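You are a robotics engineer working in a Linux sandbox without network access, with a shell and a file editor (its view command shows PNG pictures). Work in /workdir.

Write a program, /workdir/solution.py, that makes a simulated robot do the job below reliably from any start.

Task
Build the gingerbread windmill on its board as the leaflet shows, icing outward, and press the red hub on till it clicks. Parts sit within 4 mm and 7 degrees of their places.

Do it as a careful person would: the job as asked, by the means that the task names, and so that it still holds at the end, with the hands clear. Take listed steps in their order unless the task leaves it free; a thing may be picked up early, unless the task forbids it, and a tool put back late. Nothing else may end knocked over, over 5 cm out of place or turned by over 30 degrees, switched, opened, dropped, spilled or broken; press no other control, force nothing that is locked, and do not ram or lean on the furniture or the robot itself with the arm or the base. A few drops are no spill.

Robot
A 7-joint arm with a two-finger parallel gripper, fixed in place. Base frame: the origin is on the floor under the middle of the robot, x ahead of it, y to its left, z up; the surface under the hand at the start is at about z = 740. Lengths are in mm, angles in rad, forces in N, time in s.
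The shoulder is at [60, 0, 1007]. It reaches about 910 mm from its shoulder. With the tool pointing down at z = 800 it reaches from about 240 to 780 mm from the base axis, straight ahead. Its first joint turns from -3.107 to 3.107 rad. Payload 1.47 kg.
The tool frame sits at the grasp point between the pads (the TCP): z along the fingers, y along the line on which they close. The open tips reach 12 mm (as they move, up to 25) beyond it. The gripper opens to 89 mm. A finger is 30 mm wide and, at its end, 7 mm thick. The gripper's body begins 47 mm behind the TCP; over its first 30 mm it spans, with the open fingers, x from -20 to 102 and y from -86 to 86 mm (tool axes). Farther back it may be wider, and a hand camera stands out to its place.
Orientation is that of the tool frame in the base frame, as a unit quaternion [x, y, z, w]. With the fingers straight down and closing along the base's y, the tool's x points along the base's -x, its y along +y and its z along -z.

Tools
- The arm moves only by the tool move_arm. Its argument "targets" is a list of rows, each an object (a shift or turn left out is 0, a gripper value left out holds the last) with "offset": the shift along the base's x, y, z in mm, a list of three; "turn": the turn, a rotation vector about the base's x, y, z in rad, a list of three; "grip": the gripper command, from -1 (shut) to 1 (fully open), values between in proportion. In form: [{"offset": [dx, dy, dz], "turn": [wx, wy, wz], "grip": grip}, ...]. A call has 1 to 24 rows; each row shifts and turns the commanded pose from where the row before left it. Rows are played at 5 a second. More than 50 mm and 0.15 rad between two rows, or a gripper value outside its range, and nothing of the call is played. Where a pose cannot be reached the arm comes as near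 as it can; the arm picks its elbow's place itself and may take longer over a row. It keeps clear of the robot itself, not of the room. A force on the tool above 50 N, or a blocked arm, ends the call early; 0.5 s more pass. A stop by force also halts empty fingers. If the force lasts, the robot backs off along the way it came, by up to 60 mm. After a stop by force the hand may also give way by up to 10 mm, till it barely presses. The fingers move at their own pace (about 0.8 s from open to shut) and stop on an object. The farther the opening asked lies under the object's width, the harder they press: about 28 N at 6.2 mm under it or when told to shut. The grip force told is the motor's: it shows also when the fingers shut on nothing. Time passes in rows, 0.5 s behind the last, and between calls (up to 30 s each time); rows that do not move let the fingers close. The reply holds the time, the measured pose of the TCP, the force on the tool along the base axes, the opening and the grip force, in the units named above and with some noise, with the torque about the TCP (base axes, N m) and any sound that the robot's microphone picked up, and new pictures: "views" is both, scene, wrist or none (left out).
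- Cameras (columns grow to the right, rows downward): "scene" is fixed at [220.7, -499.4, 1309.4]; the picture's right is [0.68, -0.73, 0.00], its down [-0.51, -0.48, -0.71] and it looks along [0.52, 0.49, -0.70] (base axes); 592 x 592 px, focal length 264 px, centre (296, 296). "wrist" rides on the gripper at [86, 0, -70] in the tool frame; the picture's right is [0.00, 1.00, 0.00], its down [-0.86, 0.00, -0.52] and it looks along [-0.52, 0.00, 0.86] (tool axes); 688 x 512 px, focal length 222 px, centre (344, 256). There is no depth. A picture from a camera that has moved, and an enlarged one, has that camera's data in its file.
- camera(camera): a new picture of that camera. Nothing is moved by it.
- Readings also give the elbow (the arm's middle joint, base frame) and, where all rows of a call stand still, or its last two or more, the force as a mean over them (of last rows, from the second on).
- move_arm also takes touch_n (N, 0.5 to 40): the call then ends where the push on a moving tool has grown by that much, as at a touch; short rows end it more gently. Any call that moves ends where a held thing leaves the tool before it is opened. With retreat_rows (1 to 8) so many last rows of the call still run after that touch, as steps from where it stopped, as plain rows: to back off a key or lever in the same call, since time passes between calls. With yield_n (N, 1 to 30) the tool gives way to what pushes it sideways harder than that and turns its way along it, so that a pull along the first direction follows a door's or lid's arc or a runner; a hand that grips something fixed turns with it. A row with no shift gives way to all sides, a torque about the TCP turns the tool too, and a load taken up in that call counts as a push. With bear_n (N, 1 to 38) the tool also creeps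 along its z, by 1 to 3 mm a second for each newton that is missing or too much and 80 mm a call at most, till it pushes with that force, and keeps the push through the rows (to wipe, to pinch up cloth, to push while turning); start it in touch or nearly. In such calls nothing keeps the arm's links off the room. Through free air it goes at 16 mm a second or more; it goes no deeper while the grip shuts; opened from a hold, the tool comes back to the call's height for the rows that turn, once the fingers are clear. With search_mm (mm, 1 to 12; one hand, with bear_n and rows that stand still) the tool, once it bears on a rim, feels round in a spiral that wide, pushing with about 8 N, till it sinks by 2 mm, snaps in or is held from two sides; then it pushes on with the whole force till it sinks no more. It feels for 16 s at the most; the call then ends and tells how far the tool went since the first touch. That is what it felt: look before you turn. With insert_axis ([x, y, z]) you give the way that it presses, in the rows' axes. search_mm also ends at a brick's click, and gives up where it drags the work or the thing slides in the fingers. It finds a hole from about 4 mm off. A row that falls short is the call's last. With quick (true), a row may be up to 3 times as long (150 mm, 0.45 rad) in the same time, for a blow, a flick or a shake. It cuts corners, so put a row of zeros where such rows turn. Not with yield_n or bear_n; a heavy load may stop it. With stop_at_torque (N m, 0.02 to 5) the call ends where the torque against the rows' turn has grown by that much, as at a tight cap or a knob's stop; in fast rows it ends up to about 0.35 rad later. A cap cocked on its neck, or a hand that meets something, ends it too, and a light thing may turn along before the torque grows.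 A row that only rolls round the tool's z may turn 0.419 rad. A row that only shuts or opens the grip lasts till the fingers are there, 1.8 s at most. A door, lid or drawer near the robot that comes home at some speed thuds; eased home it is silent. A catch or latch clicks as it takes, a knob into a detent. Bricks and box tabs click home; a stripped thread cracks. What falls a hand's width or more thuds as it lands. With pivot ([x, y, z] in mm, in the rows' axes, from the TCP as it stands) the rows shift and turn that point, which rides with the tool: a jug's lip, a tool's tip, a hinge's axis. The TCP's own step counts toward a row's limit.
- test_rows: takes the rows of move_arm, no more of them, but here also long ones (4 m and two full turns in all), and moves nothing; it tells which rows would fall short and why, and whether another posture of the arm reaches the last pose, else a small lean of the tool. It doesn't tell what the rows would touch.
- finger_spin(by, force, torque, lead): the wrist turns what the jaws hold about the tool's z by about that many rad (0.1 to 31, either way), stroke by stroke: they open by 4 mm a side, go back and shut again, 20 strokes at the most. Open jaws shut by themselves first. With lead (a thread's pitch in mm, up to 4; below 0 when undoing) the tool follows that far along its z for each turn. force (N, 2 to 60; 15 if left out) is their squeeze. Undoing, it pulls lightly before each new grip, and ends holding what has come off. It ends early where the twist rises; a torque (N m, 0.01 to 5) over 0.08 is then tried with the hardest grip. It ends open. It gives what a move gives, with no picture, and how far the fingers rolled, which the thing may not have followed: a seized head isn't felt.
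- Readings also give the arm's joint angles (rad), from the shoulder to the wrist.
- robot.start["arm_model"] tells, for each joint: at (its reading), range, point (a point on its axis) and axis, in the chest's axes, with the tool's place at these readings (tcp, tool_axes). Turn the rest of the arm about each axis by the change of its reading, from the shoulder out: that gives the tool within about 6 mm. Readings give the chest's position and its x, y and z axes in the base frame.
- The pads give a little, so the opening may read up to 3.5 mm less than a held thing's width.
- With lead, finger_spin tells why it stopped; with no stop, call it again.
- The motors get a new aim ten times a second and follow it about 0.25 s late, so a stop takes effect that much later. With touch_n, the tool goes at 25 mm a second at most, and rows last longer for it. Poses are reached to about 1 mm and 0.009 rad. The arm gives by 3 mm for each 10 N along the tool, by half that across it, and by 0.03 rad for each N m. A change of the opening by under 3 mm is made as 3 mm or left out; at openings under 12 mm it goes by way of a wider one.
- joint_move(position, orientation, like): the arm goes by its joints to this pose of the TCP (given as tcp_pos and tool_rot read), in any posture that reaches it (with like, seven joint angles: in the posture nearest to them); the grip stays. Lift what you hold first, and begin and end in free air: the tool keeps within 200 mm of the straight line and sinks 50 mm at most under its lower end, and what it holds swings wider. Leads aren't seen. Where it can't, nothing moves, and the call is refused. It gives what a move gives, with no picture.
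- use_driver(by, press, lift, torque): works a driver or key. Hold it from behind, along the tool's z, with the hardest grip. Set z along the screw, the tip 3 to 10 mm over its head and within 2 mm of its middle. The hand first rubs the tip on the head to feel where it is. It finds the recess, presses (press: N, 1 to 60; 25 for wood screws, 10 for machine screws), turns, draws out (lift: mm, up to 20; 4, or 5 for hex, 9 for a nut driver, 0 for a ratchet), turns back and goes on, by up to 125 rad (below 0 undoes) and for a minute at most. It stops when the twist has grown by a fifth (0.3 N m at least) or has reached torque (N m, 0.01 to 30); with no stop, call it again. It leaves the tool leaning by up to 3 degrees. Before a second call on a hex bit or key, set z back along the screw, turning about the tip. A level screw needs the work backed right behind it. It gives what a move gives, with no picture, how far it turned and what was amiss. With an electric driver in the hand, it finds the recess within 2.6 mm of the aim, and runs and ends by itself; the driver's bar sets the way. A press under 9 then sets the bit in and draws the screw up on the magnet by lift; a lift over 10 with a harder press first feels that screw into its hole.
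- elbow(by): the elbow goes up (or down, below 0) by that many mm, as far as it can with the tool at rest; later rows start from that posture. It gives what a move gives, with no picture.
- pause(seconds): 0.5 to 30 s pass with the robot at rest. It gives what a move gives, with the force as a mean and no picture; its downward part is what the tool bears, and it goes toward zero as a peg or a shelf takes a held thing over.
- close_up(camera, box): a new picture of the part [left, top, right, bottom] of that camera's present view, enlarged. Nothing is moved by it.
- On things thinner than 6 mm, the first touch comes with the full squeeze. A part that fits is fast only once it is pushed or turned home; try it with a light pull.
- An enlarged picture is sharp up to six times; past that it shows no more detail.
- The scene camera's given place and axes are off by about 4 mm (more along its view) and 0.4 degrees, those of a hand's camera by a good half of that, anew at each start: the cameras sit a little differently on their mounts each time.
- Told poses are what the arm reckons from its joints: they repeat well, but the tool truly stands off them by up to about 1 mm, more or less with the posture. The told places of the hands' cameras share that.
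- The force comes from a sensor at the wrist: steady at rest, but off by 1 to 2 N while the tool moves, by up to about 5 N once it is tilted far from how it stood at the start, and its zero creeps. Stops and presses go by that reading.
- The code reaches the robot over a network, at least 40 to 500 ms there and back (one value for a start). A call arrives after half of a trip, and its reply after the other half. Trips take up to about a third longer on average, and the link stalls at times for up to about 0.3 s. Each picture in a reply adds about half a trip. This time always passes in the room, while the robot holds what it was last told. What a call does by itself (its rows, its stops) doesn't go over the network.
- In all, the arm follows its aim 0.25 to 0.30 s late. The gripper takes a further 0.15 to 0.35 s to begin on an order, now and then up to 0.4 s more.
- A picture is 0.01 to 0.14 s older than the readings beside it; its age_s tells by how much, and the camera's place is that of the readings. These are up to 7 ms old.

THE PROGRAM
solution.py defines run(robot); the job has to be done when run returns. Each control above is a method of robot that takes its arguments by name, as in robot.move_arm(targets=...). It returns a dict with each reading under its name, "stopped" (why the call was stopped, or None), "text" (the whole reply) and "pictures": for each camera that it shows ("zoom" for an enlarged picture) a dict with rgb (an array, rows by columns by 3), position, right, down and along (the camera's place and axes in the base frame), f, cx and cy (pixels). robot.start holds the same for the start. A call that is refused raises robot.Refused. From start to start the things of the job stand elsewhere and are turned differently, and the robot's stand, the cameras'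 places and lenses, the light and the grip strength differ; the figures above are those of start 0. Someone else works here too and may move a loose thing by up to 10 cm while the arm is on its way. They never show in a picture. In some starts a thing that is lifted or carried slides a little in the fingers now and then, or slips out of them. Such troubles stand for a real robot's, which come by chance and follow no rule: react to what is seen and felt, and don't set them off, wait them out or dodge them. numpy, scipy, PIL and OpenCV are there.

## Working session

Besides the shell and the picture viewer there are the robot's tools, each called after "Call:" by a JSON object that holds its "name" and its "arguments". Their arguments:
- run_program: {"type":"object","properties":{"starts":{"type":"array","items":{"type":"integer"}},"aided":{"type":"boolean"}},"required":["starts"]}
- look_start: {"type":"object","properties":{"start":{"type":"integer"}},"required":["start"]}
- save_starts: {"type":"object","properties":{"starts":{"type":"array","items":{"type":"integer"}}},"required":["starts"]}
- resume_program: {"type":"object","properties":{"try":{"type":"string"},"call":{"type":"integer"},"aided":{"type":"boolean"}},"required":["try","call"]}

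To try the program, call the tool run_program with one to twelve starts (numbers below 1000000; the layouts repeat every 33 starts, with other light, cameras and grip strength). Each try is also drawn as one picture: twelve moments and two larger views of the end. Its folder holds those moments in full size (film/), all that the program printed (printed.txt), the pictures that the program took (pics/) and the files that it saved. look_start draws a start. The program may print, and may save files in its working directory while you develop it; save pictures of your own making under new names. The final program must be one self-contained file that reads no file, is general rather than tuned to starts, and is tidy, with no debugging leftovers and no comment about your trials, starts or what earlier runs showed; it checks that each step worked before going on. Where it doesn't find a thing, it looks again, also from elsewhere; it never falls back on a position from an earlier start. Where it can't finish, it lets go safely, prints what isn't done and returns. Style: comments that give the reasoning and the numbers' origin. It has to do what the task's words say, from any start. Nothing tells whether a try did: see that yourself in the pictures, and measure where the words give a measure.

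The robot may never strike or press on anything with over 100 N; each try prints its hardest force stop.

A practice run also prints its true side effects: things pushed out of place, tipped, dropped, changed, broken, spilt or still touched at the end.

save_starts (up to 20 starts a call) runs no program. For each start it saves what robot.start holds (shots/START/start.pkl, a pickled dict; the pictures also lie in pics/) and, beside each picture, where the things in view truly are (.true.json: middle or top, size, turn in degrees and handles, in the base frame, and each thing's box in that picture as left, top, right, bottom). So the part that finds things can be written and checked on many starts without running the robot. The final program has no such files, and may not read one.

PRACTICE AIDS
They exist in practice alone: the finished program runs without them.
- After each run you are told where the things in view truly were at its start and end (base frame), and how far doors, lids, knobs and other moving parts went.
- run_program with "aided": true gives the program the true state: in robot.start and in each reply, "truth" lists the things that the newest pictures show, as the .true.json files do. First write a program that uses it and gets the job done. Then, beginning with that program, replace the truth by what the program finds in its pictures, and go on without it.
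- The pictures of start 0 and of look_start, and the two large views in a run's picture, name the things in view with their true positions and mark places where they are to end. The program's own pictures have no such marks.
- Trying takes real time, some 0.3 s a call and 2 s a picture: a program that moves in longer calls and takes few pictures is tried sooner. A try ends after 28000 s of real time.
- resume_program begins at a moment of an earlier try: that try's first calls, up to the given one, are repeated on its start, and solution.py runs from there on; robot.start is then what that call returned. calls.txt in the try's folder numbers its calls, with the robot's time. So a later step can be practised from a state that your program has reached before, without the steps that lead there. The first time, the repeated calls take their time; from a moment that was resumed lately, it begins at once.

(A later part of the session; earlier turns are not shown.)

```bash
cd /workdir && cat src/f_arm.py src/g_rig.py
```

```text
# ------------------------------------------------------------- hand and arm

def reach_of_tips(opening):
    """How far the tips stand beyond the TCP: the fingers swing outward and back as they open."""
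    return float(np.interp(opening, (20, 45, 70, 89), (25, 23.5, 18, 12)))


@functools.lru_cache(maxsize=None)
def hand_boxes(opening):
    """The hand as boxes (pose in the tool frame, half sizes): four for the tips, six links, then the body."""
    def box(x, y, z):
        low, high = np.sort([x, y, z], 1).T
        return pose((low + high) / 2), (high - low) / 2

    def link(a, b, half_width):
        a, b = np.r_[0, a], np.r_[0, b]
        return frame((a + b) / 2, EX, b - a), np.array([half_width, 7, np.linalg.norm(b - a) / 2 + 5])

    inner, tip = opening / 2, reach_of_tips(opening)
    boxes = [box((-15, 15), (side * inner, side * (inner + 7)), (tip - 38, tip)) for side in (1, -1)]
    boxes += [box((-8, 8), (side * inner, side * (inner + 13.5)), (tip - 40, tip - 8)) for side in (1, -1)]
    for side in (1, -1):
        knuckle = (side * (inner + 11), tip - 45)
        boxes += [link(knuckle, (side * (inner + 40), tip - 68), 8), link(knuckle, (side * 14, -58), 14),
                  link((side * (inner + 40), tip - 68), (side * 40, -78), 8)]
    boxes += [box((-21, 27), (-51, 51), (-85, -47)), box((-25, 30), (-50, 50), (-120, -85)),
              box((-39, 39), (-26, 26), (-215, -100)), box((-28, 28), (-42, 42), (-215, -100)),
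              box((-58, -20), (-16, 16), (-120, -78)), box((30, 80), (-10, 10), (-130, -90)),
              box((68, 108), (-24, 24), (-105, -61))]
    return np.array([T for T, _ in boxes]), np.array([half for _, half in boxes])


@functools.lru_cache(maxsize=None)
def hand_solid(opening, whole):
    """The hand as it hides things; its own camera sees no more than the fingers and the body's front."""
    solid = Solid()
    for T, half in list(zip(*hand_boxes(opening)))[:None if whole else 11]:
        solid.box(*np.c_[-half, half], "hand", T)
    return solid.done()


def box_distance(places, halves, points):
    """The least distance from any of the points to any of the boxes; below 0 inside."""
    if len(points) == 0:
        return np.inf
    back = places[:, :3, :3].transpose(0, 2, 1)
    beyond = np.abs(back @ points.T - back @ places[:, :3, 3:]) - halves[..., None]
    deepest = beyond.max(1).min()
    return float(deepest if deepest < 0 else np.sqrt(np.sum(np.maximum(beyond, 0) ** 2, 1).min()))


def lowest(tools, places, halves):
    """The height of the lowest corner of some boxes that ride on a tool, or on each of many tools."""
    rows = np.einsum("...j,...kji->...ki", tools[..., 2, :], places)
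    return np.min(rows[..., 3] - np.sum(np.abs(rows[..., :3]) * halves, -1), -1)


def clearance(solid, place, points):
    """The same for the box round a solid."""
    return box_distance((place @ pose(solid.middle))[None], (solid.high - solid.low)[None] / 2, points)


class Arm:
    """The arm's kinematics, for many postures at once."""

    MARGIN = 0.12       # rad that are kept from the joints' limits
    STRETCH = 0.50      # the least bend of the elbow joint; the arm is fully stretched at about 0.39
    SWING = 1.2         # with the elbow farther round than this, the arm folds against the robot's body
    LEAN_BACK = -0.95   # the elbow stays over the robot's own stand: no camera shows what is behind that

    def __init__(self, start):
        model, chest = start["arm_model"], frame(start["chest position"], *np.array(start["chest axes"])[[0, 2]])
        self.at = np.array(model["at"])
        self.low, self.high = (np.array(model["range"]) + (self.MARGIN, -self.MARGIN)).T
        self.low[[1, 3]] = self.LEAN_BACK, self.STRETCH
        self.points, self.axes = apply(chest, model["point"]), unit(model["axis"]) @ chest[:3, :3].T
        self.tool = chest @ frame(model["tcp"], *np.array(model["tool_axes"])[[0, 2]])
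        self.cross = np.cross(np.eye(3), self.axes[:, None])
        self.shoulder = self.points[0]

    def forward(self, q):
        """The tool's pose, and a point and the direction of each joint's axis."""
        angle = (q - self.at)[..., None, None]
        turns = np.eye(3) + np.sin(angle) * self.cross + (1 - np.cos(angle)) * (self.cross @ self.cross)
        T = np.tile(np.eye(4), (len(q), 1, 1))
        points, axes = np.empty((2, len(q), 7, 3))
        for k, point in enumerate(self.points):
            R = T[:, :3, :3]
            points[:, k], axes[:, k] = R @ point + T[:, :3, 3], R @ self.axes[k]
            T[:, :3, :3] = R @ turns[:, k]
            T[:, :3, 3] = points[:, k] - T[:, :3, :3] @ point
        return T @ self.tool, points, axes

    def chain(self, q):
        """The line through the links: shoulder, elbow, wrist, and across to the tool's axis."""
        T, joints, _ = self.forward(q)
        return np.concatenate([joints[:, [1, 3, 5]], T[:, None, :3, 3] - 245 * T[:, None, :3, 2]], 1)

    def solid(self, q):
        solid, line = Solid(), self.chain(q[None])[0]
        for a, b in zip(line, line[1:]):
            length = np.linalg.norm(b - a)
            solid.lathe([(0, -35), (55, -35), (55, length + 35), (0, length + 35)], frame(a, (1, 2, 3), b - a), "hand", 8)
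        return solid.done()

    def follow(self, goals, q, rounds=30):
        """Postures near q that reach the goals, and which of them do (damped least squares)."""
        q, busy = np.clip(q, self.low, self.high), np.arange(len(q))
        for _ in range(rounds):
            T, points, axes = self.forward(q[busy])
            turn = Rotation.from_matrix(goals[busy, :3, :3] @ T[:, :3, :3].transpose(0, 2, 1)).as_rotvec()
            error = np.c_[(goals[busy, :3, 3] - T[:, :3, 3]) / 300, turn]
            size = np.linalg.norm(error, axis=1)
            J = np.concatenate([np.cross(axes, T[:, None, :3, 3] - points) / 300, axes], 2)
            pull = (J @ error[..., None])[..., 0]
            J[((q[busy] <= self.low) & (pull < 0)) | ((q[busy] >= self.high) & (pull > 0))] = 0
            damping = np.eye(6) * (1e-4 + 0.05 * size ** 2)[:, None, None]
            step = (J @ np.linalg.solve(J.transpose(0, 2, 1) @ J + damping, error[..., None]))[..., 0]
            step *= np.minimum(1, 0.5 / (np.abs(step).max(1) + 1e-9))[:, None]
            q[busy] = np.clip(q[busy] + step, self.low, self.high)
            busy = busy[size > 1e-3]
            if len(busy) == 0:
                break
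        return q, ~np.isin(np.arange(len(q)), busy)

    @staticmethod
    def drawn_in(q):
        """A posture with the same bearing and roll in which the hand hangs high, 450 mm from the shoulder."""
        return np.array([q[0] + 0.5 * q[2], -0.15, 0, 1.65, 0, 1.55, q[6]])

    def strain(self, q):
        """How awkward postures are: elbow off to the side, arm stretched, joints near their limits."""
        near_limit = np.maximum(0.45 - np.minimum(q - self.low, self.high - q), 0)
        straight_wrist = np.maximum(0.5 - np.abs(q[:, 5] + 0.2), 0)
        return (0.5 * q[:, 2] ** 2 + 0.1 * q[:, 4] ** 2 + np.sum(near_limit ** 2 * (5, 4, 5, 10, 5, 5, 10), 1)
                + 3 * straight_wrist ** 2)

    def postures(self, goals):
        """The easiest posture for each goal, out of several beginnings, and its strain (inf: out of reach)."""
        best, strain = np.zeros((len(goals), 7)), np.full(len(goals), np.inf)
        wrist = goals[:, :3, 3] - 250 * goals[:, :3, 2] - self.shoulder
        bearing = np.arctan2(wrist[:, 1], wrist[:, 0])
        roll = (bearing - np.arctan2(goals[:, 1, 0], goals[:, 0, 0]) + np.pi) % (2 * np.pi) - np.pi
        for swing, other_way in ((0, 0), (0, 1), (0.7, 0), (-0.7, 0)):
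            q = np.tile([0, 0.2, swing, 1.4, 0, 1.2, 0], (len(goals), 1))
            q[:, 0], q[:, 6] = bearing - 0.5 * swing, roll - other_way * 2 * np.pi * np.sign(roll)
            todo = np.flatnonzero((strain > 0.4) & (np.linalg.norm(wrist, axis=1) < 760))
            if len(todo):
                q, reached = self.follow(goals[todo], q[todo])
                better = reached & (np.abs(q[:, 2]) < self.SWING) & (self.strain(q) < strain[todo])
                best[todo[better]], strain[todo[better]] = q[better], self.strain(q)[better]
        return best, strain

# ---------------------------------------------------------- moving and seeing

TABLE = 740         # height of the table's top, as given
HOPELESS = 20       # on the scale of costs on which a usual carry takes 0 to 3


class Trouble(Exception):
    """A step has not worked out; the message says how."""


class Dropped(Trouble):
    """The part has left the fingers."""


class Slid(Trouble):
    """The part does not sit in the fingers as it was taken."""


class NoWay(Trouble):
    """A move cannot be made; nothing has been touched."""


class Moved(Trouble):
    """The board or a tray is not where it was."""

    def __init__(self, base):
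        super().__init__(f"the {base.name} is not where it was")
        self.base = base


class OutOfReach(Trouble):
    """The hand cannot get at a seat where the board stands."""


def spread(shift, turn):
    """Six spreads, from those of the shift (mm) and of the turn (degrees)."""
    return np.r_[np.broadcast_to(shift, 3), np.broadcast_to(turn, 3) * DEG]


class Rig:
    """The robot, with what it knows of the things round it."""

    def __init__(self, robot):
        self.robot, self.arm = robot, Arm(robot.start)
        self.wrist, self.scene = (Camera(name, robot.start["pictures"][name]) for name in ("wrist", "scene"))
        self.things = []        # all that stands on the table or is held
        self.held, self.held_opening, self.sounds = None, None, []
        self.failed = []        # poses of the tool that have come to nothing, with what it costs to try them again
        self.hold = Body("hold", None, np.eye(4), HAND)     # sits between the pads and carries the held part
        self.read(robot.start)

    def read(self, reply):
        self.tool = pose(reply["tcp_pos"], Rotation.from_quat(reply["tool_rot"]).as_rotvec())
        self.q, self.opening, self.grip = np.array(reply["joint angles"]), reply["opening"], reply["finger_force"]
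        self.stopped, self.fell_short = reply["stopped"], any(key.startswith("out of reach") for key in reply)
        self.settled = False
        self.sounds += [reply["heard"]] if reply.get("heard") else []
        if self.held and (self.opening < self.held_opening - 2.5 or "left the tool" in (self.stopped or "")):
            raise Dropped(f"the {self.let_go().name} slipped out of the fingers")

    def let_go(self):
        part, self.held = self.held, None
        part.place, part.parent = part.at(self.tool), None
        return part

    def inward(self, place):
        """The level way from a pose toward the robot."""
        return unit((self.arm.shoulder - place[:3, 3]) * (1, 1, 0))

    def note(self, tool, trouble=None):
        """A mishap may have been chance; a move for which there is no way will fail again."""
        self.failed.append((tool, HOPELESS if isinstance(trouble, NoWay) else 2))

    def failures(self, tool):
        """The cost of all that went wrong with the tool in much this pose."""
        return sum(cost for T, cost in self.failed if np.all(np.less(gap(tool, T), (25, 20 * DEG))))

    # Keeping clear

    def cloud(self, but=(), near=None, within=400):
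        """Surface points of the things that stand about."""
        clouds = [np.zeros((0, 3))]
        for thing in self.things:
            if thing not in but and thing is not self.held:
                clouds.append(apply(thing.at(), thing.solid.cloud))
        points = np.vstack(clouds)
        return points if near is None else points[np.linalg.norm(points - near, axis=1) < within]

    def hand_room(self, tool, opening, cloud, load=None, enough=25):
        """The room (counted up to `enough`) round the hand and its load, to a cloud and to the table."""
        places, halves = hand_boxes(round(opening))
        if load is not None:
            solid, place = load
            places = np.r_[places, [place @ pose(solid.middle)]]
            halves = np.r_[halves, [(solid.high - solid.low) / 2]]
        extent = np.einsum("kij,kj->ki", np.abs(places[:, :3, :3]), halves) + enough
        low, high, back = places[:, :3, 3] - extent, places[:, :3, 3] + extent, inv(tool)
        points = back[:3, :3] @ cloud.T + back[:3, 3:]

        def room(boxes):
            near = np.all((points > low[boxes].min(0)[:, None]) & (points < high[boxes].max(0)[:, None]), 0)
            return box_distance(places[boxes], halves[boxes], points[:, near].T)

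        # Only the fingers are known to a millimetre; all else has to keep 4 mm more.
        return min(enough, lowest(tool, places, halves) - TABLE, room(slice(4)), room(slice(4, 10)) - 4, room(slice(10, None)) - 4)

    def arm_room(self, q, cloud):
        """The same for the links from the elbow to the hand, which are some 60 mm in radius."""
        chain = self.arm.chain(q)[:, 1:]
        line = np.linspace(chain[:, :-1], chain[:, 1:], 8).reshape(-1, 3)
        cloud = cloud[cloud[:, 2] > line[:, 2].min() - 100]
        nearest = cKDTree(cloud).query(line)[0].min() if len(cloud) else np.inf
        return min(nearest, line[:, 2].min() - TABLE) - 60

    def load(self):
        return self.held and (self.held.solid, self.held.at(np.eye(4)))

    def free(self, tools, margin):
        cloud = self.cloud()
        return all(self.hand_room(T, self.opening, cloud, self.load(), margin + 1) >= margin for T in tools)

    # Moving

    def glide(self, *legs, **options):
        """Go along straight legs (goal, mm a row). Tells whether nothing stopped the tool."""
        rows, at = [], self.tool
        for goal, pace in legs:
            shift, turn = goal[:3, 3] - at[:3, 3], turn_of(goal @ inv(at))
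            count = int(np.ceil(max(np.linalg.norm(shift) / pace, np.linalg.norm(turn) / min(0.12, pace / 150), 1e-3)))
            rows += [dict(offset=(shift / count).tolist(), turn=(turn / count).tolist())] * count
            at = goal
        for first in range(0, len(rows), 24):
            self.read(self.robot.move_arm(targets=rows[first:first + 24], **options))
            if self.stopped or self.fell_short:
                return False
        return True

    def jaws(self, opening):
        """The opening follows the command in proportion, from 0 to 89 mm."""
        self.read(self.robot.move_arm(targets=[dict(grip=float(np.clip(opening / 44.5 - 1, -1, 1)))]))

    def squeeze(self):
        """The grip force, as a mean of three readings; a single one is some 0.3 N off."""
        forces = [self.grip]
        for _ in range(2):
            self.read(self.robot.pause(seconds=0.5))
            forces.append(self.grip)
        return np.mean(forces)

    def perches(self, tool, q, cloud):
        """A chain of poses (with postures) that leads up and away from the things, by free straight steps."""
        def room(T):
            return self.hand_room(T, self.opening, cloud, self.load(), 40)

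        chain = [(tool, q)]
        while len(chain) < 8:
            tool, q = chain[-1]
            inward, margin = self.inward(tool), min(room(tool) - 1, 8)
            ways = unit([EZ, EZ + inward, EZ - inward, EZ + np.cross(EZ, inward), EZ - np.cross(EZ, inward),
                         inward + EZ / 4, EZ + 0.4 * inward, EZ - 0.4 * inward, -tool[:3, 2]])
            goals = np.array([shifted(tool, way * 45) for way in ways])
            postures, reached = self.arm.follow(goals, np.tile(q, (len(goals), 1)))
            reached &= np.abs(postures - q).max(1) < 0.7
            worth = np.array([room(T) for T in goals]) + 25 * ways[:, 2] - 10 * self.arm.strain(postures)
            for k in np.argsort(-worth):
                if reached[k] and all(room(between(tool, goals[k], share)) >= margin for share in (0.2, 0.45, 0.7, 1)):
                    chain.append((goals[k], postures[k]))
                    break
            else:
                break
        return chain

    def swing_is_free(self, a, b, cloud, margin):
        """Whether joints that turn evenly from a to b keep a margin all round; the model is good to 6 mm."""
        q = np.linspace(a, b, 2 + int(np.abs(b - a).max() / 0.05))
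        tools = self.arm.forward(q)[0]
        return all(self.hand_room(T, self.opening, cloud, self.load(), margin + 5) > margin
                   for T in tools[np.argsort(tools[:, 2, 3])]) and self.arm_room(q, cloud) > margin

    def travel(self, goal, q, look=None):
        """Go to a pose and posture: out of the near things in lines, over by the joints, in again in lines.

        `look` is called on the way in, two steps before the goal.
        """
        cloud = self.cloud()[::3]
        starts, ends = self.perches(self.tool, self.q, cloud), self.perches(goal, q, cloud)
        first = min(2, len(ends) - 1) if look else 0
        pairs = sorted(itertools.product(range(len(starts)), range(first, len(ends))), key=sum)
        for margin, detour, (i, j) in itertools.product((25, 15), (False, True), pairs):
            a, b = starts[i][1], ends[j][1]
            stops = [a, self.arm.drawn_in(a), self.arm.drawn_in(b), b] if detour else [a, b]
            if all(self.swing_is_free(*leg, cloud, margin) for leg in zip(stops, stops[1:])):
                break
        else:
            raise NoWay("there is no free way for the arm")
        self.follow(starts[1:i + 1])
        for stop in stops[1:-1]:
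            self.swing(self.arm.forward(stop[None])[0][0], stop, cloud)
        self.swing(*ends[j], cloud)
        self.follow(ends[first:j][::-1])
        if look:
            look()
        self.follow(ends[:first][::-1])

    def follow(self, perches):
        if not self.glide(*[(tool, 25) for tool, _ in perches]):
            raise Trouble(f"the arm was stopped ({self.stopped})") if self.stopped else NoWay("the arm fell short")

    def swing(self, goal, q, cloud, depth=0):
        """A move by the joints. One that is refused or strays far from the straight line is made in halves,
        and in the end by straight rows. In rows the arm picks its own posture, so the way is checked anew."""
        if not self.swing_is_free(self.q, q, cloud, 8):
            raise NoWay("the arm has taken a posture from which the way is not free")
        tools = self.arm.forward(np.linspace(self.q, q, 9))[0][:, :3, 3]
        stray = np.linalg.norm(tools - np.linspace(tools[0], tools[-1], 9), axis=1).max()
        try:
            if stray > 160 or tools[:, 2].min() < min(tools[0, 2], tools[-1, 2]) - 35:
                raise self.robot.Refused("too wide a swing")
            self.read(self.robot.joint_move(position=goal[:3, 3].tolist(), like=q.tolist(),
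                                            orientation=Rotation.from_matrix(goal[:3, :3]).as_quat().tolist()))
        except self.robot.Refused as refusal:
            if depth < 3:
                half = (self.q + q) / 2
                self.swing(self.arm.forward(half[None])[0][0], half, cloud, depth + 1)
                self.swing(goal, q, cloud, depth + 1)
            elif stray < 10:
                self.follow([(goal, q)])
            else:
                raise NoWay(f"the arm cannot make a move ({refusal})") from None
        if self.stopped:
            raise Trouble(f"the arm was stopped ({self.stopped})")

    def visit(self, tools, margin=30):
        """Go to the best of some free poses; earlier ones are preferred. Tells whether there was one."""
        tools = np.reshape(tools, (-1, 4, 4))
        q, strain = self.arm.postures(tools)
        cost = strain + 0.03 * np.arange(len(q)) + 0.05 * np.abs(q - self.q).max(1)
        free = (k for k in np.argsort(cost)[:np.isfinite(cost).sum()]
                if self.free([tools[k]], margin) and self.arm_room(q[[k]], self.cloud()) > 30)
        for k in itertools.islice(free, 3):
            with contextlib.suppress(NoWay):
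                self.travel(tools[k], q[k])
                return True
        return False

    # Seeing

    def aimed(self, point, turn, slope, distance, bank=0):
        """The tool's pose that has the camera look at a point.

        The line of sight runs `turn` degrees off the way from the shoulder and `slope` degrees off straight
        down (at -31 the fingers hang plumb); then it is banked sideways.
        """
        ahead = level(heading(point - self.arm.shoulder) + turn * DEG)
        sight = ahead * np.sin(slope * DEG) - EZ * np.cos(slope * DEG)
        return pose(point, ahead * bank * DEG) @ frame(-sight * distance, np.cross(ahead, EZ), sight) @ inv(MOUNT)

    def picture(self, points=None, camera=None):
        """A picture, enlarged (six times at most) to as much as holds the given points."""
        if not self.settled:        # the arm creeps on for a moment after a move
            self.read(self.robot.pause(seconds=0.5))
        self.settled, camera = True, camera or self.wrist
        size = camera.size
        if points is not None:
            p = apply(inv(camera.at(self.tool)), points)
            pixels = np.clip(p[:, :2] / np.maximum(p[:, 2:], 10) * camera.f + size / 2, 0, size)
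            half = size * np.clip(np.max((np.ptp(pixels, axis=0) + 20) / size), 1 / 6, 1) / 2
            middle = np.clip((pixels.min(0) + pixels.max(0)) / 2, half, size - half)
        if points is None or half[0] > 0.45 * size[0]:
            picture = self.robot.camera(camera=camera.name)["pictures"][camera.name]
        else:
            box = np.r_[middle - half, middle + half].tolist()
            picture = self.robot.close_up(camera=camera.name, box=box)["pictures"]["zoom"]
        return self.view(picture, camera, self.tool, self.q)

    def view(self, picture, camera, tool, q):
        robot = [Body("hand", hand_solid(round(self.opening), camera is self.scene), np.eye(4), HAND)]
        if camera is self.scene:
            robot.append(Body("arm", self.arm.solid(q), np.eye(4)))
        return View(picture, camera, tool, robot)

    def shown(self, tool, q):
        """The area of the held part, in pixels, that the scene camera would see with the arm in this posture."""
        view = self.view(self.robot.start["pictures"]["scene"], self.scene, tool, q)
        return np.sum(view.render([self.held] + [t for t in self.hiding(view) if t is not self.held])[1] == 0)

    def hiding(self, view):
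        return self.things + view.robot

    def fit(self, views, seen, free, **options):
        return Fit(views, seen, free, self.hiding, **options)
```

```bash
cd /workdir && sed -n 1,330p src/l_job.py
```

```text
# ------------------------------------------------------------------- the job

FIRM = spread((0.7, 0.3, 0.7), (0.4, 0.5, 0.4))     # how well a part's pose between the pads is known when taken
SLID = spread((4, 0.5, 4), (0.6, 5, 0.6))           # and should it have slid between them


def cheap(options, limit):
    """Whether one of the options (cost, part, seat, plan) costs less than a limit."""
    return any(option[0] < limit for option in options)


class Job:
    def __init__(self, robot):
        self.rig = Rig(robot)
        self.survey = Survey(self.rig)
        self.built = {}         # the part in each filled seat
        self.slid = np.eye(4)   # how the robot itself has moved the board
        self.taken = None       # where the hold was when the part in the fingers was taken

    @property
    def board(self):
        return self.survey.board

    def seat_pose(self, seat):
        """Where a seat is now: the parts have some play, and the seat goes with those that it lies on."""
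        if not seat.anchors:
            return (seat.tray or self.board).at() @ seat.pose
        drawn = np.vstack([apply(SEATS[a].pose, contacts(seat.name, a)) for a in seat.anchors])
        real = np.vstack([apply(self.built[a].at(), contacts(seat.name, a)) for a in seat.anchors])
        turn = Rotation.align_vectors(real - real.mean(0), drawn - drawn.mean(0))[0]
        return pose(real.mean(0), turn.as_rotvec()) @ shifted(seat.pose, -drawn.mean(0))

    def way_out(self, seat):
        return self.seat_pose(seat)[:3, :3] @ seat.pose[:3, :3].T @ unit(seat.out)

    def misfit(self, seat, part):
        """How far a part is off its place, as a share of the 4 mm and 7 degrees that are allowed."""
        at, shares = inv(self.board.at()) @ part.at(), []
        for twin in twins(seat.kind):
            off = inv(seat.pose @ twin) @ at
            axis = AXES.get(seat.kind)
            angle = np.linalg.norm(turn_of(off)) if axis is None else np.arccos(min(off[axis, axis], 1))
            shares.append(max(np.linalg.norm(apply(off, part.solid.middle) - part.solid.middle) / 4, angle / (7 * DEG)))
        return min(shares)

    def rests(self, part):
        """Free places on the trays, where a part can wait to be taken in another way."""
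        others = self.rig.cloud([part, self.board] + self.survey.trays)
        for tray, packing in zip(self.survey.trays, PACKING):
            for place, height in resting_places(packing, part.name):
                if clearance(part.solid, tray.at() @ place, others) > 5:
                    yield Seat("rest", part.name, place, height * EZ, [], tray)

    # Choosing what to do

    def pick_end(self, part, at=None, but=()):
        at, out = part.at() if at is None else at, 30 * EZ
        for seat in SEATS.values():     # a part that sits amiss comes out the way that it went in
            depth = np.linalg.norm(seat.out)
            if seat.kind == part.name and gap(self.board.at() @ seat.pose, at)[0] < min(depth, 55) + 15:
                out = self.way_out(seat) * (depth + STANDOFF)
        turns = twins(part.name) if part.name in (*AXES, "roof", "sail") else [np.eye(4)]
        return End(self.rig, [Berth(0, at @ turn, out) for turn in turns], [part, *but])

    def drop_end(self, seat, part=None):
        at, out = self.seat_pose(seat), self.way_out(seat) * (np.linalg.norm(seat.out) + STANDOFF)
        offsets = [(0, twin) for twin in twins(seat.kind)] if seat.tray else releases(seat.kind)
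        return End(self.rig, [Berth(cost, at @ offset, out, offset) for cost, offset in offsets], [part])

    def by_way_of_a_rest(self, part, grasps, pick, drop):
        """The first carry of two, with the cost of both. For a fallen part any rest is a gain."""
        middle, options = (pick.berths[0].pose + drop.berths[0].pose) / 2, []
        gain = 20 if part in self.survey.astray else np.inf
        for rest in sorted(self.rests(part), key=lambda r: np.linalg.norm((self.seat_pose(r) - middle)[:3, 3])
                           - 999 * r.pose[2, 2]):
            if (first := plan(grasps[:120], pick, self.drop_end(rest, part))).grasp:
                second = plan(grasps_of(part.name), self.pick_end(part, self.seat_pose(rest)), drop)
                options.append((first.cost + min(second.cost, gain), part, rest, first))
                if first.cost + second.cost < 1.5 + grasps[0].cost + len(options) or len(options) > 5:
                    break
        return [option for option in options if np.isfinite(option[0])]

    def bare_spots(self, part):
        """Places on the bare third of the first tray, in each heading: where a part would lie flat, and where it
        may be let go at a slant to fall so. Those come first that have its top toward the robot."""
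        solid, tray, at = part.solid, self.survey.trays[0], part.at()
        others = cKDTree(self.rig.cloud([part, tray, self.board]))
        axis = at[:3, 2 if part.name == "sack" else 1]
        up = axis * np.sign(axis[2]) if part.name in GROOVES else unit(EZ - axis * axis[2] + 1e-3 * EX)
        hinge, slant = unit(np.cross(up, EZ) + 1e-3 * np.cross(axis, (1, 2, 3))), np.arccos(min(up[2], 1))

        def laid(x, yaw, lean):
            place = inv(tray.at()) @ pose(turn=EZ * yaw * DEG) @ pose(turn=hinge * (slant - lean * DEG)) @ at
            points = apply(place, solid.cloud)
            y = min(-105 - points[:, 1].mean(), -60 - points[:, 1].max())
            return Seat("bare spot", part.name, shifted(place, (x - points[:, 0].mean(), y, -points[:, 2].min())), 10 * EZ, [], tray)

        def backward(yaw):
            flat = self.seat_pose(laid(0, yaw, 0))
            along = flat[:3, :3].T @ self.rig.inward(flat)
            return -abs(along[0]) if part.name == "roof" else -along[2]

        for yaw in sorted(range(0, 360, 30), key=backward):
            row = ([laid(x, yaw, lean) for lean in (0, 20, 40, 55) if lean * DEG < slant + 0.4] for x in range(-100, 101, 20))
            room, spots = max(((min(others.query(apply(self.seat_pose(spot), solid.cloud[::4]))[0].min() for spot in spots), spots)
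                               for spots in row), key=lambda option: option[0])
            if room > 6:
                yield spots

    def by_way_of_a_bare_spot(self, part, grasps, pick, drop):
        """A carry that lays a part down anew, so that from there it can be taken to a rest or to its seat."""
        options = []
        for spots in self.bare_spots(part):
            for spot in spots:
                if (way := plan(grasps[:48], pick, self.drop_end(spot, part))).grasp:
                    again = self.pick_end(part, self.seat_pose(spots[0]))
                    serving = again.serving(all_grasps_of(part.name))
                    if plan(serving[:120], again, drop).grasp or any(
                            plan(serving[:120], again, self.drop_end(rest, part)).grasp for rest in self.rests(part)):
                        return [(way.cost + 40, part, spot, way)]
                    options.append((way.cost + 60, part, spot, way))
                    break
            if len(options) > 5:
                break
        return options

    def by_clearing(self, part):
        """A carry that takes a neighbour which is in the hand's way to a rest farther off."""
        body = cKDTree(apply(part.at(), part.solid.cloud))

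        def distance(thing, at=None):
            return body.query(apply(thing.at() if at is None else at, thing.solid.cloud[::5]))[0].min()

        near = sorted((other for kind in SOLIDS for other in self.loose(kind) if other is not part), key=distance)
        for count, other in enumerate(near[:3]):
            if distance(other) < 100 and self.pick_end(part, but=near[:count + 1]).serving(all_grasps_of(part.name)):
                pick = self.pick_end(other)
                grasps = pick.serving(all_grasps_of(other.name))[:120]
                for rest in sorted(self.rests(other), key=lambda r: -r.pose[2, 2]):
                    if distance(other, self.seat_pose(rest)) > 110 and (way := plan(grasps, pick, self.drop_end(rest, other))).grasp:
                        return [(way.cost + 50, other, rest, way)]
                break
        return []

    def by_shoving(self, part):
        """A push along the table after which the fingers have room round a flat biscuit. It has no seat."""
        at, edges = part.at(), [grasp for grasp in all_grasps_of(part.name) if grasp.shut]
        others = cKDTree(self.rig.cloud([part], at[:3, 3], 300))
        core, body = apply(at, face_points(part.solid)), apply(at, part.solid.cloud)
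        tight = min(others.query(core)[0].min(), HALF) - 1
        for length, angle in itertools.product((20, 40, 65), (0, 180, 90, 270, 45, 135, 225, 315)):
            way = level(heading(at[:3, 0]) + angle * DEG)
            if all(others.query(core + way * s, distance_upper_bound=5)[0].min() > tight for s in range(3, length + 3, 3)):
                end = End(self.rig, [Berth(0, at, way * (length + 3))], [part])
                tools = [tool for tool in shoves(part.solid, at[:3, :3].T @ way, at[2, 1])
                         if self.rig.hand_room(at @ tool.pose, 0, body) > 1]
                if (push := plan(tools, end, end)).grasp and self.pick_end(part, shifted(at, way * length)).serving(edges):
                    return [(push.cost + 70, part, None, push)]
        return []

    def by_leaning(self, part, seat, drop):
        """A groove lets a biscuit lean by 5 degrees, so jaws that open wider can tip one toward the robot as they shut."""
        at, leans = part.at(), [pose(turn=EX * side * 4 * DEG) for side in (1, -1)]
        pick = End(self.rig, [Berth(0, at @ lean, 30 * (at @ lean)[:3, 2], lean) for lean in leans], [part])
        grasps = pick.serving([grasp.but(gape=grasp.width + 24) for grasp in grasps_of(part.name)])
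        direct = plan(grasps, pick, drop)
        return [(direct.cost, part, seat, direct)] if direct.grasp or not grasps else self.by_way_of_a_rest(part, grasps, pick, drop)

    def detours(self, part, seat, pick, drop):
        """Ways for a part that cannot be brought to its seat by a usual grasp."""
        kind, astray = part.name, part in self.survey.astray
        options = self.by_leaning(part, seat, drop) if kind in GROOVES and not astray else []
        if cheap(options, 5):
            return options
        grasps = pick.serving(hub_end_grasps([0], (9, 10)) if kind == "hub" and not astray else all_grasps_of(kind))
        options += self.by_way_of_a_rest(part, grasps, pick, drop) if grasps else []
        if kind != "hub" and (direct := plan(grasps[:120], pick, drop)).grasp:
            options.append((direct.cost + 0.5, part, seat, direct))
        if grasps and not cheap(options, 2 * HOPELESS):
            options += self.by_way_of_a_bare_spot(part, grasps, pick, drop)
        return options or self.by_clearing(part) or (self.by_shoving(part) if kind in GROOVES and astray else [])

    def loose(self, kind):
        return [part for part in self.survey.parts if part.name == kind and part not in self.built.values()]

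    def choose(self, seats):
        """The farther seat comes first, since the hand leans in from the robot's side; with it the part that
        leaves an easy second one. A part that lies amiss on the board goes before all, to its nearest seat."""
        seats = sorted(seats, key=lambda seat: -gap(self.seat_pose(seat), pose(self.rig.arm.shoulder))[0])
        kind = seats[0].kind
        parts = self.loose(kind)
        if amiss := [part for part in parts if part.parent is self.board][:1]:
            parts, seats = amiss, [min(seats, key=lambda seat: gap(self.seat_pose(seat), amiss[0].at())[0])]
        picks, drops = [self.pick_end(part) for part in parts], [self.drop_end(seat, *amiss) for seat in seats]
        options = []
        for k, part in enumerate(parts):
            if kind == "hub" and abs(part.at()[2, 3] - TRAY_TOP - RESTING["hub"][0]) < 2:
                continue        # the posts of its cradle leave only its two ends to the fingers
            first = plan(grasps_of(kind), picks[k], drops[0])
            second = plan(grasps_of(kind), picks[1 - k], drops[1]).cost if len(parts) == len(seats) == 2 else 0
            options.append((first.cost + min(second, 50), part, seats[0], first))
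        if not any(first.cost < 5 for *_, first in options):
            if plan(grasps_of(kind), drops[0], drops[0]).cost > 2 * HOPELESS:
                raise OutOfReach(seats[0])
            options = [(first.cost, part, seat, first) for _, part, seat, first in options]
            options += [option for part, pick in zip(parts, picks) for option in self.detours(part, seats[0], pick, drops[0])]
        best = min(options, key=lambda o: o[0], default=(np.inf,))
        if not np.isfinite(best[0]):
            raise Trouble(f"the arm has no way to bring the {seats[0].name} to its place")
        return best[1:]

    # Taking a part

    def aim_at(self, part):
        """Fit a part, and all else on its tray, from just above the grasp. Tells whether it was there."""
        rig, base = self.rig, part.parent
        middle = apply(part.at(), part.solid.middle)
        view = rig.picture(apply(part.at(), part.solid.corners) + 50 * np.sign(apply(part.at(), part.solid.corners) - middle))
        if part in self.survey.astray:
            upward = np.abs(part.at()[2, :3])
            fit = rig.fit([view], [part], {part: spread(3 - 2.3 * upward, 0.5 + 3 * upward)})
        else:
            fit = rig.fit([view], self.survey.riders(base),
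                          {base: spread((2, 2, 1), (0.1, 0.1, 0.4)), part: spread((0.7, 0.4, 0.2), (0.2, 0.1, 0.4))})
        return fit.shows(part) and not (part.name == "hub" and self.survey.turn_hole(part, [view]))

    def reach_round(self, grasp, goal):
        """Bring the open jaws round the part. Fingers that land beside their slots try again to either side."""
        rig = self.rig
        for aside in (0, 0.9, -0.9, 1.8, -1.8) if grasp.gape < grasp.width + 3 else (0,):
            there = goal @ pose(EY * aside)
            rig.glide((there @ pose(-EZ * (grasp.depth + 3)), 6))
            rig.glide((there @ pose(-EZ * 3), min(3, grasp.depth / 5)), (there, 1.5), touch_n=3.5)
            if gap(rig.tool, there)[0] < 2.5:
                return True
        return False

    def close_on(self, grasp, least):
        """Shut the jaws, and tell whether they hold something.

        Jaws that come from afar strike soft things too hard, so a gentle grip comes in the smallest steps
        that they make, of just over 3 mm. It is tightened till it presses with the least force asked for.
        """
        rig = self.rig
        if not grasp.shut:
            # The full grip (28 N) would dent a biscuit by up to 2 mm; 4.5 mm under its thickness gives half of that.
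            rig.jaws(2.5 if grasp.width == 2 * HALF else 0)
            return grasp.width - 3.5 < rig.opening < grasp.width + 1.5
        for opening in np.arange(grasp.shut + 3.2, rig.opening - 3, 3.2)[::-1]:
            rig.jaws(opening)
        for shut in grasp.shut - np.array([0, 0.5, 1.0]):
            rig.jaws(shut)
            if rig.squeeze() > least:
                return True
            rig.jaws(shut + 3.2)
        return False

    def take(self, part, grasp, stance):
        rig, berth = self.rig, stance.berth

        def look():
            if part.parent and not self.survey.stays(part.parent, rig.picture()):
                raise Moved(part.parent)

        part.place = part.place @ inv(part.at()) @ berth.pose @ inv(berth.offset)
        rig.jaws(grasp.gape)
        rig.travel(backed(berth.pose @ grasp.pose, grasp), stance.q, look)
        if not self.aim_at(part):
            raise Trouble(f"the {part.name} is not as it was seen")
        goal = part.at() @ berth.offset @ grasp.pose
        if not self.reach_round(grasp, goal):
            self.back_off(grasp)
            raise Trouble(f"the fingers met something on their way to the {part.name}")
        if not self.close_on(grasp, 0.5 if part.name == "sack" else 3.5):
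            self.back_off(grasp)
            raise Trouble(f"the jaws have missed the {part.name}")
        if grasp.width == 2 * HALF:     # the pictures show even a slight dent, and would take it for distance
            part.solid = SOLIDS[part.name].thinned(min(rig.opening / grasp.width, 0.97))
        # The pads centre and square the part; what is left of the miss lies in their plane.
        miss = twist(inv(rig.tool) @ goal) * (1, 0, 1, 0, 1, 0)
        rig.hold.place = pose(EZ * (reach_of_tips(grasp.width) - 8))
        part.place, part.parent = inv(rig.hold.place) @ pose(miss[:3], miss[3:]) @ inv(grasp.pose), rig.hold
        rig.held, rig.held_opening, self.taken = part, rig.opening, rig.hold.place
        if not rig.glide((shifted(rig.tool, berth.out), 4), touch_n=8):
            rig.glide((goal, 4), touch_n=3)
            self.back_off(grasp)
            raise Trouble(f"the {part.name} does not come out")

    def shove(self, part, grasp, stance):
        """Push a flat part with the shut jaws; it slides at well under 1 N."""
        rig, start = self.rig, part.at()
        rig.jaws(0)
        rig.travel(backed(start @ grasp.pose, grasp), stance.q)
        if not self.aim_at(part):
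            raise Trouble(f"the {part.name} is not as it was seen")
        goal = part.at() @ grasp.pose
        if self.reach_round(grasp, goal):
            rig.glide((shifted(goal, stance.berth.out), 3), touch_n=3)
            part.place, part.parent = shifted(part.at(), (rig.tool - goal)[:3, 3] - 3 * unit(stance.berth.out)), None
            rig.glide((shifted(rig.tool, -2 * unit(stance.berth.out)), 2))
        rig.note(goal)
        self.back_off(grasp)

    def back_off(self, grasp):
        """Let go of what is held, and draw the fingers back from round it."""
        if self.rig.held:
            self.rig.let_go()
        self.rig.jaws(grasp.gape)
        self.rig.glide((backed(self.rig.tool, grasp), 5))

    # Setting it down

    def observe(self, seat, part, play=0.6, whole=False, bold=False):
        """Fit a part, held or set down, and all round its seat. Tells whether the part was made out.

        Each camera shows the part and the seat in one picture, so the arm's own errors drop out.
        """
        rig, base = self.rig, seat.tray or self.board
        both = np.vstack([apply(at, part.solid.corners) for at in (part.at(rig.tool), self.seat_pose(seat))])
        area = np.vstack([both + way for way in np.r_[np.eye(3), -np.eye(3)] * 35])
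        views = [rig.picture(None if whole else area), rig.picture(area, rig.scene)]
        if whole and not self.survey.stays(base, views[0]):
            raise Moved(base)
        others = [t for t in rig.things if t.parent is base and t is not part]
        free = {base: spread((1.2, 1.2, 0.7), (0.1, 0.1, 0.3)), rig.scene: spread(1, 0.05)}
        if not seat.tray:
            anchors = [self.built[a] for a in seat.anchors]
            free.update({t: spread((play, play, 0.2), 0.7 * play) if t in anchors else spread(0.3, 0.25) for t in others})
        mover = rig.hold if part is rig.held else part
```

```bash
cd /workdir && sed -n 330,630p src/l_job.py; cat src/m_run.py
```

```text
        mover = rig.hold if part is rig.held else part
        before = {body: body.place for body in [mover, *free]}
        fit = rig.fit(views, [part, base] + others, {**free, mover: FIRM if part is rig.held else spread(1, 1)})
        if not seat.tray and fit.support[base] < 0.4:
            for body, place in before.items():
                body.place = place
            raise Moved(base)
        return self.cast_about(views, part, mover, before[mover], fit, bold)

    def cast_about(self, views, part, mover, expected, fit, bold):
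        """Try poses farther off, which have to explain clearly more of the contour than the fit at hand.

        The icing repeats every 11 to 13 mm, so a held part is tried at every 8 mm that it may have slid down.
        Seen only edge-on, a part fits anywhere along the line of sight; such a pose is a reason to look
        again, and is believed only if `bold`.
        """
        rig, near, best = self.rig, mover.place, mover.place
        doubt, guesses = spread(4, 5), [(expected, 0, 0)]
        if part is rig.held:
            origins = [expected] + [self.taken] * bool(gap(self.taken, expected)[0] > 3)
            doubt, guesses = SLID, [(origin, slid, 0) for slid in (0, 8, 16, 24) for origin in origins]
            guesses += [(self.taken, 0, swung) for swung in (20, -20, 45, -45, 70, -70)]
        for origin, slid, swung in guesses:
            if (slid and fit.support[part] > 0.85) or (swung and fit.support[part] > 0.55):
                break
            down = unit(-(rig.tool @ origin)[2, :3] * (1, 0, 1) + 1e-3 * EZ)
            mover.place = origin @ pose(down * slid, EY * swung * DEG)
            for _ in range(2):
                wide = rig.fit(views, [part], {mover: doubt})
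            if wide.merit(part) > fit.merit(part) + 5 + 0.02 * fit.length[part]:
                fit, best = wide, mover.place
        found, sure = fit.support[part] > 0.45, bold or fit.spread[mover][:3].max() < 0.8
        mover.place = (best if sure else near) if found else expected
        return found and (sure or gap(near, best)[0] < 2)

    def present(self, seat):
        """Hold the part up over its seat, turned so that the scene camera sees much of it, and fit it there."""
        rig, part = self.rig, self.rig.held
        over = shifted(rig.tool, self.seat_pose(seat)[:3, 3] - part.at(rig.tool)[:3, 3])
        tools = np.array([shifted(over, EZ * lift + rig.inward(over) * near) @ pose(turn=over[2, :3] * turn * DEG)
                          for lift, near in ((70, 0), (130, 0), (200, 0), (130, 100), (200, 200))
                          for turn in (0, 30, -30, 60, -60, 90, -90)])
        q, strain = rig.arm.postures(tools)
        shown = np.array([rig.shown(T, p) if np.isfinite(s) and rig.free([T], 25) else 0
                          for T, p, s in zip(tools, q, strain)])
        rig.visit(tools[[k for k in np.argsort(-shown) if shown[k] > 0.6 * shown.max()]], 25)
        if not self.observe(seat, part, bold=True) and rig.squeeze() < 0.4:
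            raise Dropped(f"the {rig.let_go().name} is no longer in the fingers")

    def advance(self, goal, way, start):
        """Bring the held part along a way to a goal, from `start` mm before it. Tells how far it falls short.

        A push from above is borne by the board; one from the side tips the house at some 2 N.
        """
        rig, part = self.rig, self.rig.held
        touch, end = (3, -1) if way[2] > 0.5 else (1.5, 0.3)
        ahead = part.solid.cloud @ goal[:3, :3].T @ way
        tip = part.solid.cloud[ahead < ahead.min() + 1].mean(0)
        stages, stalled = [*np.linspace(start, 2, 2 + int(start / 20)), end], np.inf
        while stages:
            # The arm leaves small turns undone, so each stage steers the part's leading end and not the tool.
            miss = apply(goal, tip) + way * stages[0] - apply(part.at(rig.tool), tip)
            through = rig.glide((shifted(rig.tool, miss), 1.5 if stages[1:] else 0.7), touch_n=touch)
            left = (apply(part.at(rig.tool), tip) - apply(goal, tip)) @ way
            if through:
                stages.pop(0)
            elif left < 1.5 or left > stalled - 1:
                break
            else:
                stalled = left
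        return left

    def insert(self, seat, grasp, stance, wary):
        """One attempt at bringing the held part into a seat. Tells whether it got there."""
        rig, part = self.rig, self.rig.held

        def check(whole=False):
            seen = self.observe(seat, part, whole=whole)
            slid = np.linalg.norm(apply(part.at(grasp.pose), part.solid.corners) - part.solid.corners, axis=1).max()
            if slid > 5 or (wary and not seen):
                raise Slid(f"the {part.name} may have slid in the fingers")

        rig.travel(shifted(stance.berth.pose, stance.berth.out) @ grasp.pose, stance.q, lambda: check(whole=True))
        check()
        goal, way = self.seat_pose(seat) @ stance.berth.offset, self.way_out(seat)
        depth = np.linalg.norm(seat.out)
        before = shifted(goal, way * (depth + 6)) @ inv(part.at(np.eye(4)))
        rig.glide((before, 3))
        if self.advance(goal, way, depth + 2) < 2:
            return True
        rig.glide((shifted(before, way * (STANDOFF - 6)), 3))
        return False

    def reconsider(self, seats, grasp):
        """The first of the seats that the part can go into the way it is held now, with that grasp and a stance."""
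        part = self.rig.held
        body = apply(part.at(np.eye(4)), part.solid.cloud)
        top = body[np.abs(body[:, 0]) < 20, 2].min(initial=0)
        grasp = grasp.but(pose=inv(part.at(np.eye(4))), depth=reach_of_tips(grasp.width) - top)
        for seat in seats:
            drop = self.drop_end(seat, part)
            drop.reach([grasp])
            if drop.stance(grasp).cost < HOPELESS:
                return seat, grasp, drop.stance(grasp)
        raise Trouble(f"the {part.name} sits too badly in the fingers to be set down")

    def put(self, seat, grasp, stance):
        """Set the held part into a seat; if it will not go in, into a rest, to be taken anew."""
        part = self.rig.held
        for attempt in range(8):
            try:
                if attempt:
                    self.present(seat)
                    seat, grasp, stance = self.reconsider([seat] * (attempt != 4) + [*self.rests(part)], grasp)
                if self.insert(seat, grasp, stance, wary=attempt == 0):
                    break
            except (Moved, NoWay, Slid) as trouble:
                print(f"Trying again: {trouble}")
                if isinstance(trouble, Moved):
                    self.survey.follow(trouble.base)
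                if isinstance(trouble, NoWay):
                    self.rig.note(stance.berth.pose @ grasp.pose, trouble)
        else:
            raise Trouble(f"the {part.name} does not go into any place")
        self.back_off(grasp)
        base = seat.tray or self.board
        part.place, part.parent = inv(base.at()) @ self.seat_pose(seat), base
        if seat.name != "bare spot":
            self.survey.astray.discard(part)
        if not self.observe(seat, part) or not (seat.tray or self.misfit(seat, part) < 1):
            raise Trouble(f"the {part.name} is not seen where it was set down")

    def press_hub(self):
        """The house stands loose and tips at some 2 N, so the jaws pinch hub and front gable together instead.

        The tips stop 1 mm above the axle, where the front finger still has 5 mm of the hub's face.
        """
        rig = self.rig
        axle, hub, gable = (self.built[name] for name in ("axle", "hub", "front gable"))
        seat = SEATS["hub"]._replace(anchors=["axle", "sail"] + GABLES)

        def astride(height, side):
            front, back = apply(hub.at(), -16 * EY), apply(gable.at(), (0, HALF, RIDGE))
            ends = apply(inv(axle.at()), [front, back])[:, 1]
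            across = np.cross(axle.at()[:3, 1], EZ) * side
            return frame(apply(axle.at(), EY * ends.mean()) + EZ * (height + reach_of_tips(54)), across, -EZ)

        for _ in range(4):
            rig.jaws(56 + PLAY)
            if not rig.visit([astride(45, side) for side in (1, -1)], margin=3):
                raise Trouble("the arm cannot get over the hub")
            side = min((1, -1), key=lambda s: gap(rig.tool, astride(45, s))[1])
            try:
                self.observe(seat, hub)
                rig.glide((astride(36, side), 4))
                if rig.glide((astride(6, side), 3), touch_n=3):
                    rig.jaws(0)
                rig.jaws(56 + PLAY)
                rig.glide((astride(45, side), 5))
                self.observe(seat, hub, play=1.2)
            except Moved:
                self.survey.follow(self.board)
            if self.clicked():
                return
        raise Trouble("the hub has not clicked")

    def clicked(self):
        return any("snap" in sound or "click" in sound for sound in self.rig.sounds)

    # Moving the board

    def better_place(self, seat):
        """A place for the board that brings a seat in reach; at 45 mm and 15 degrees it is not yet out of place."""
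        rig, board, options = self.rig, self.board, []
        now, home, others = board.place, board.place @ inv(self.slid), rig.cloud(self.survey.riders(board))
        for way, turn in itertools.product(np.arange(8) * np.pi / 4, (0, 15, -15)):
            board.place = shifted(home, 45 * level(heading(rig.inward(home)) + way)) @ pose(turn=EZ * turn * DEG)
            if all(clearance(board.solid, between(now, board.place, share), others) > 2 for share in (0.4, 0.7, 1)):
                drop = self.drop_end(seat)
                cost = plan(grasps_of(seat.kind), drop, drop).cost
                options.append((cost + 0.03 * abs(turn) - np.cos(way), board.place))
        board.place = now
        cost, place = min(options, key=lambda o: o[0], default=(np.inf, None))
        if not np.isfinite(cost):
            raise Trouble(f"the arm cannot get at the place of the {seat.name}")
        return place

    def slide_board(self, seat):
        """Pinch the empty rails of a fence, 16.3 mm across and 7 mm high, and slide the board by them."""
        rig, board = self.rig, self.board
        step, end = inv(board.place) @ self.better_place(seat), End(rig, [Berth(0, board.place, 0 * EZ)], [board])
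        way = plan([grasp for name in FENCES if name not in self.built for grasp in shallow_grasps(
            shifted(SEATS[name].pose, 7.3 * EZ), 16.3, 16.3 + PLAY, (0, 15, -15, 30, -30), 0)], end, end)
        if not way.grasp:
            raise Trouble("the fingers find no hold on the board")
        rig.jaws(way.grasp.gape)
        rig.travel(backed(board.place @ way.grasp.pose, way.grasp), way.pick.q)
        if self.survey.stays(board, rig.picture()) and self.reach_round(way.grasp, board.place @ way.grasp.pose):
            rig.jaws(0)
            start = rig.tool
            rig.glide((board.place @ step @ inv(board.place) @ start, 2), touch_n=25)
            step = inv(board.place) @ rig.tool @ inv(start) @ board.place
            step = pose(step[:3, 3] * (1, 1, 0), turn_of(step) * EZ)
            board.place, self.slid = board.place @ step, self.slid @ step
        self.back_off(way.grasp)
        self.survey.follow(board)

    # The whole job

    def find_again(self, part, guesses):
        """Look for a part near the first of the poses that it may have, and see what it has done to the others."""
        self.survey.check_neighbours(part, self.survey.locate(part, apply(guesses[0], part.solid.middle), guesses))
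        self.built = {name: part for name, part in self.built.items()
                      if part not in self.survey.astray or self.misfit(SEATS[name], part) < 1}

    def carry(self, seats):
        """Bring one part toward one of the seats. Whatever goes wrong, the part is found again and its pose known."""
        rig = self.rig
        try:
            part, seat, way = self.choose(seats)
        except OutOfReach as trouble:
            return self.slide_board(*trouble.args)
        rested = part.at()
        try:
            if seat:
                self.take(part, way.grasp, way.pick)
                self.put(seat, way.grasp, way.drop)
            else:
                self.shove(part, way.grasp, way.pick)
                self.find_again(part, [part.at(), rested])
        except Trouble as trouble:
            if rig.held:
                raise
            print(f"Trying again: {trouble}")
            guesses = [part.at(), rested] + ([self.seat_pose(seat)] if seat else [])
            if isinstance(trouble, Dropped):
                self.back_off(way.grasp)
                foot = apply(part.at(), part.solid.cloud)[:, 2].min()
                part.place = shifted(part.at(), EZ * min(BOARD_TOP - foot, 0))      # till it is found, it fell straight down
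            else:
                rig.note(way.pick.berth.pose @ way.grasp.pose, trouble)
            if isinstance(trouble, Moved):
                self.survey.follow(trouble.base)
                guesses.insert(0, part.at())
            if not isinstance(trouble, NoWay):
                self.find_again(part, guesses)
        for seat in seats:
            if self.misfit(seat, part) < 1:
                self.built[seat.name] = part

    def gather_sacks(self, count):
        """The sacks stand or lie anywhere and were seen from afar at best, so each gets a close look."""
        while len(self.loose("sack")) < count:
            self.survey.add(Body("sack", SOLIDS["sack"], pose(self.board.at()[:3, 3] - 100 * EZ)))
        for sack in self.loose("sack"):
            self.survey.locate(sack, sack.at()[:3, 3])

    def build(self):
        """Always work on the first step of the leaflet that is not done."""
        tries = collections.Counter()
        while step := next((step for step in STEPS if any(seat.name not in self.built for seat in step)), None):
            seats, kind = [seat for seat in step if seat.name not in self.built], step[0].kind
            tries[kind] += 1
            if tries[kind] > 6 + 4 * len(step):
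                raise Trouble(f"the {seats[0].name} does not stay in its place")
            if kind == "sack" and tries[kind] == 1:
                self.gather_sacks(len(seats))
            self.carry(seats)
            if "hub" in self.built and not self.clicked():
                self.press_hub()

    def inspect(self):
        """A last look from all sides. Tells which parts are off their places, and frees those that can be set anew."""
        rig, board, amiss = self.rig, self.board, []
        views = self.survey.look_round(board.at()[:3, 3], 170)
        if not self.survey.stays(board, views[0]):
            self.survey.follow(board)
            views = self.survey.look_round(board.at()[:3, 3], 170)
        rig.fit(views, self.survey.riders(board), {board: spread((2, 2, 1), (0.1, 0.1, 0.5)), rig.scene: spread(1, 0.05)})
        for name, part in list(self.built.items()):
            fit = rig.fit(views, [part], {part: spread(1, 1)})
            gone = fit.length[part] > 100 and fit.support[part] < 0.3 and fit.cover[part] < 0.5
            if gone or self.misfit(SEATS[name], part) > 1:
                amiss.append(name)
                if part.name in ("stick", "point", "fence", "sack"):    # nothing rests on these
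                    self.survey.locate(part, apply(part.at(), part.solid.middle), [part.at()])
                    if self.misfit(SEATS[name], part) > 1:
                        del self.built[name]
        return amiss

    def withdraw(self):
        """Lower what is still held onto a tray till it touches, let go, and take the hand up out of the way."""
        rig = self.rig
        if part := rig.held:
            middle = apply(part.at(rig.tool), part.solid.middle)
            rig.visit([shifted(rig.tool, apply(tray.at(), (x, 0, height)) - middle)
                       for height in (150, 220) for tray in self.survey.trays for x in (-100, 0, 100)])
            rig.glide((shifted(rig.tool, -400 * EZ), 5), touch_n=2)
            rig.let_go()
            rig.jaws(rig.opening + 2 * PLAY)
        rig.follow(rig.perches(rig.tool, rig.q, rig.cloud()[::3])[1:4])


def run(robot):
    job, amiss = Job(robot), []
    try:
        job.survey.begin()
        for _ in range(3):
            job.build()
            amiss = job.inspect()
            if len(job.built) == len(SEATS):
                break
    except Exception as trouble:        # whatever it is, the hand has to let go and get clear
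        print(f"Giving up: {trouble}")
    try:
        job.withdraw()
    except (Trouble, robot.Refused) as trouble:
        print(f"The hand could not be taken clear: {trouble}")
    undone = [f"{name} not in its place" for name in SEATS if name in amiss or name not in job.built]
    undone += [] if job.clicked() else ["hub not clicked on"]
    print("Not done: " + ", ".join(undone) if undone else "The windmill is built, and the hub has clicked.")
```

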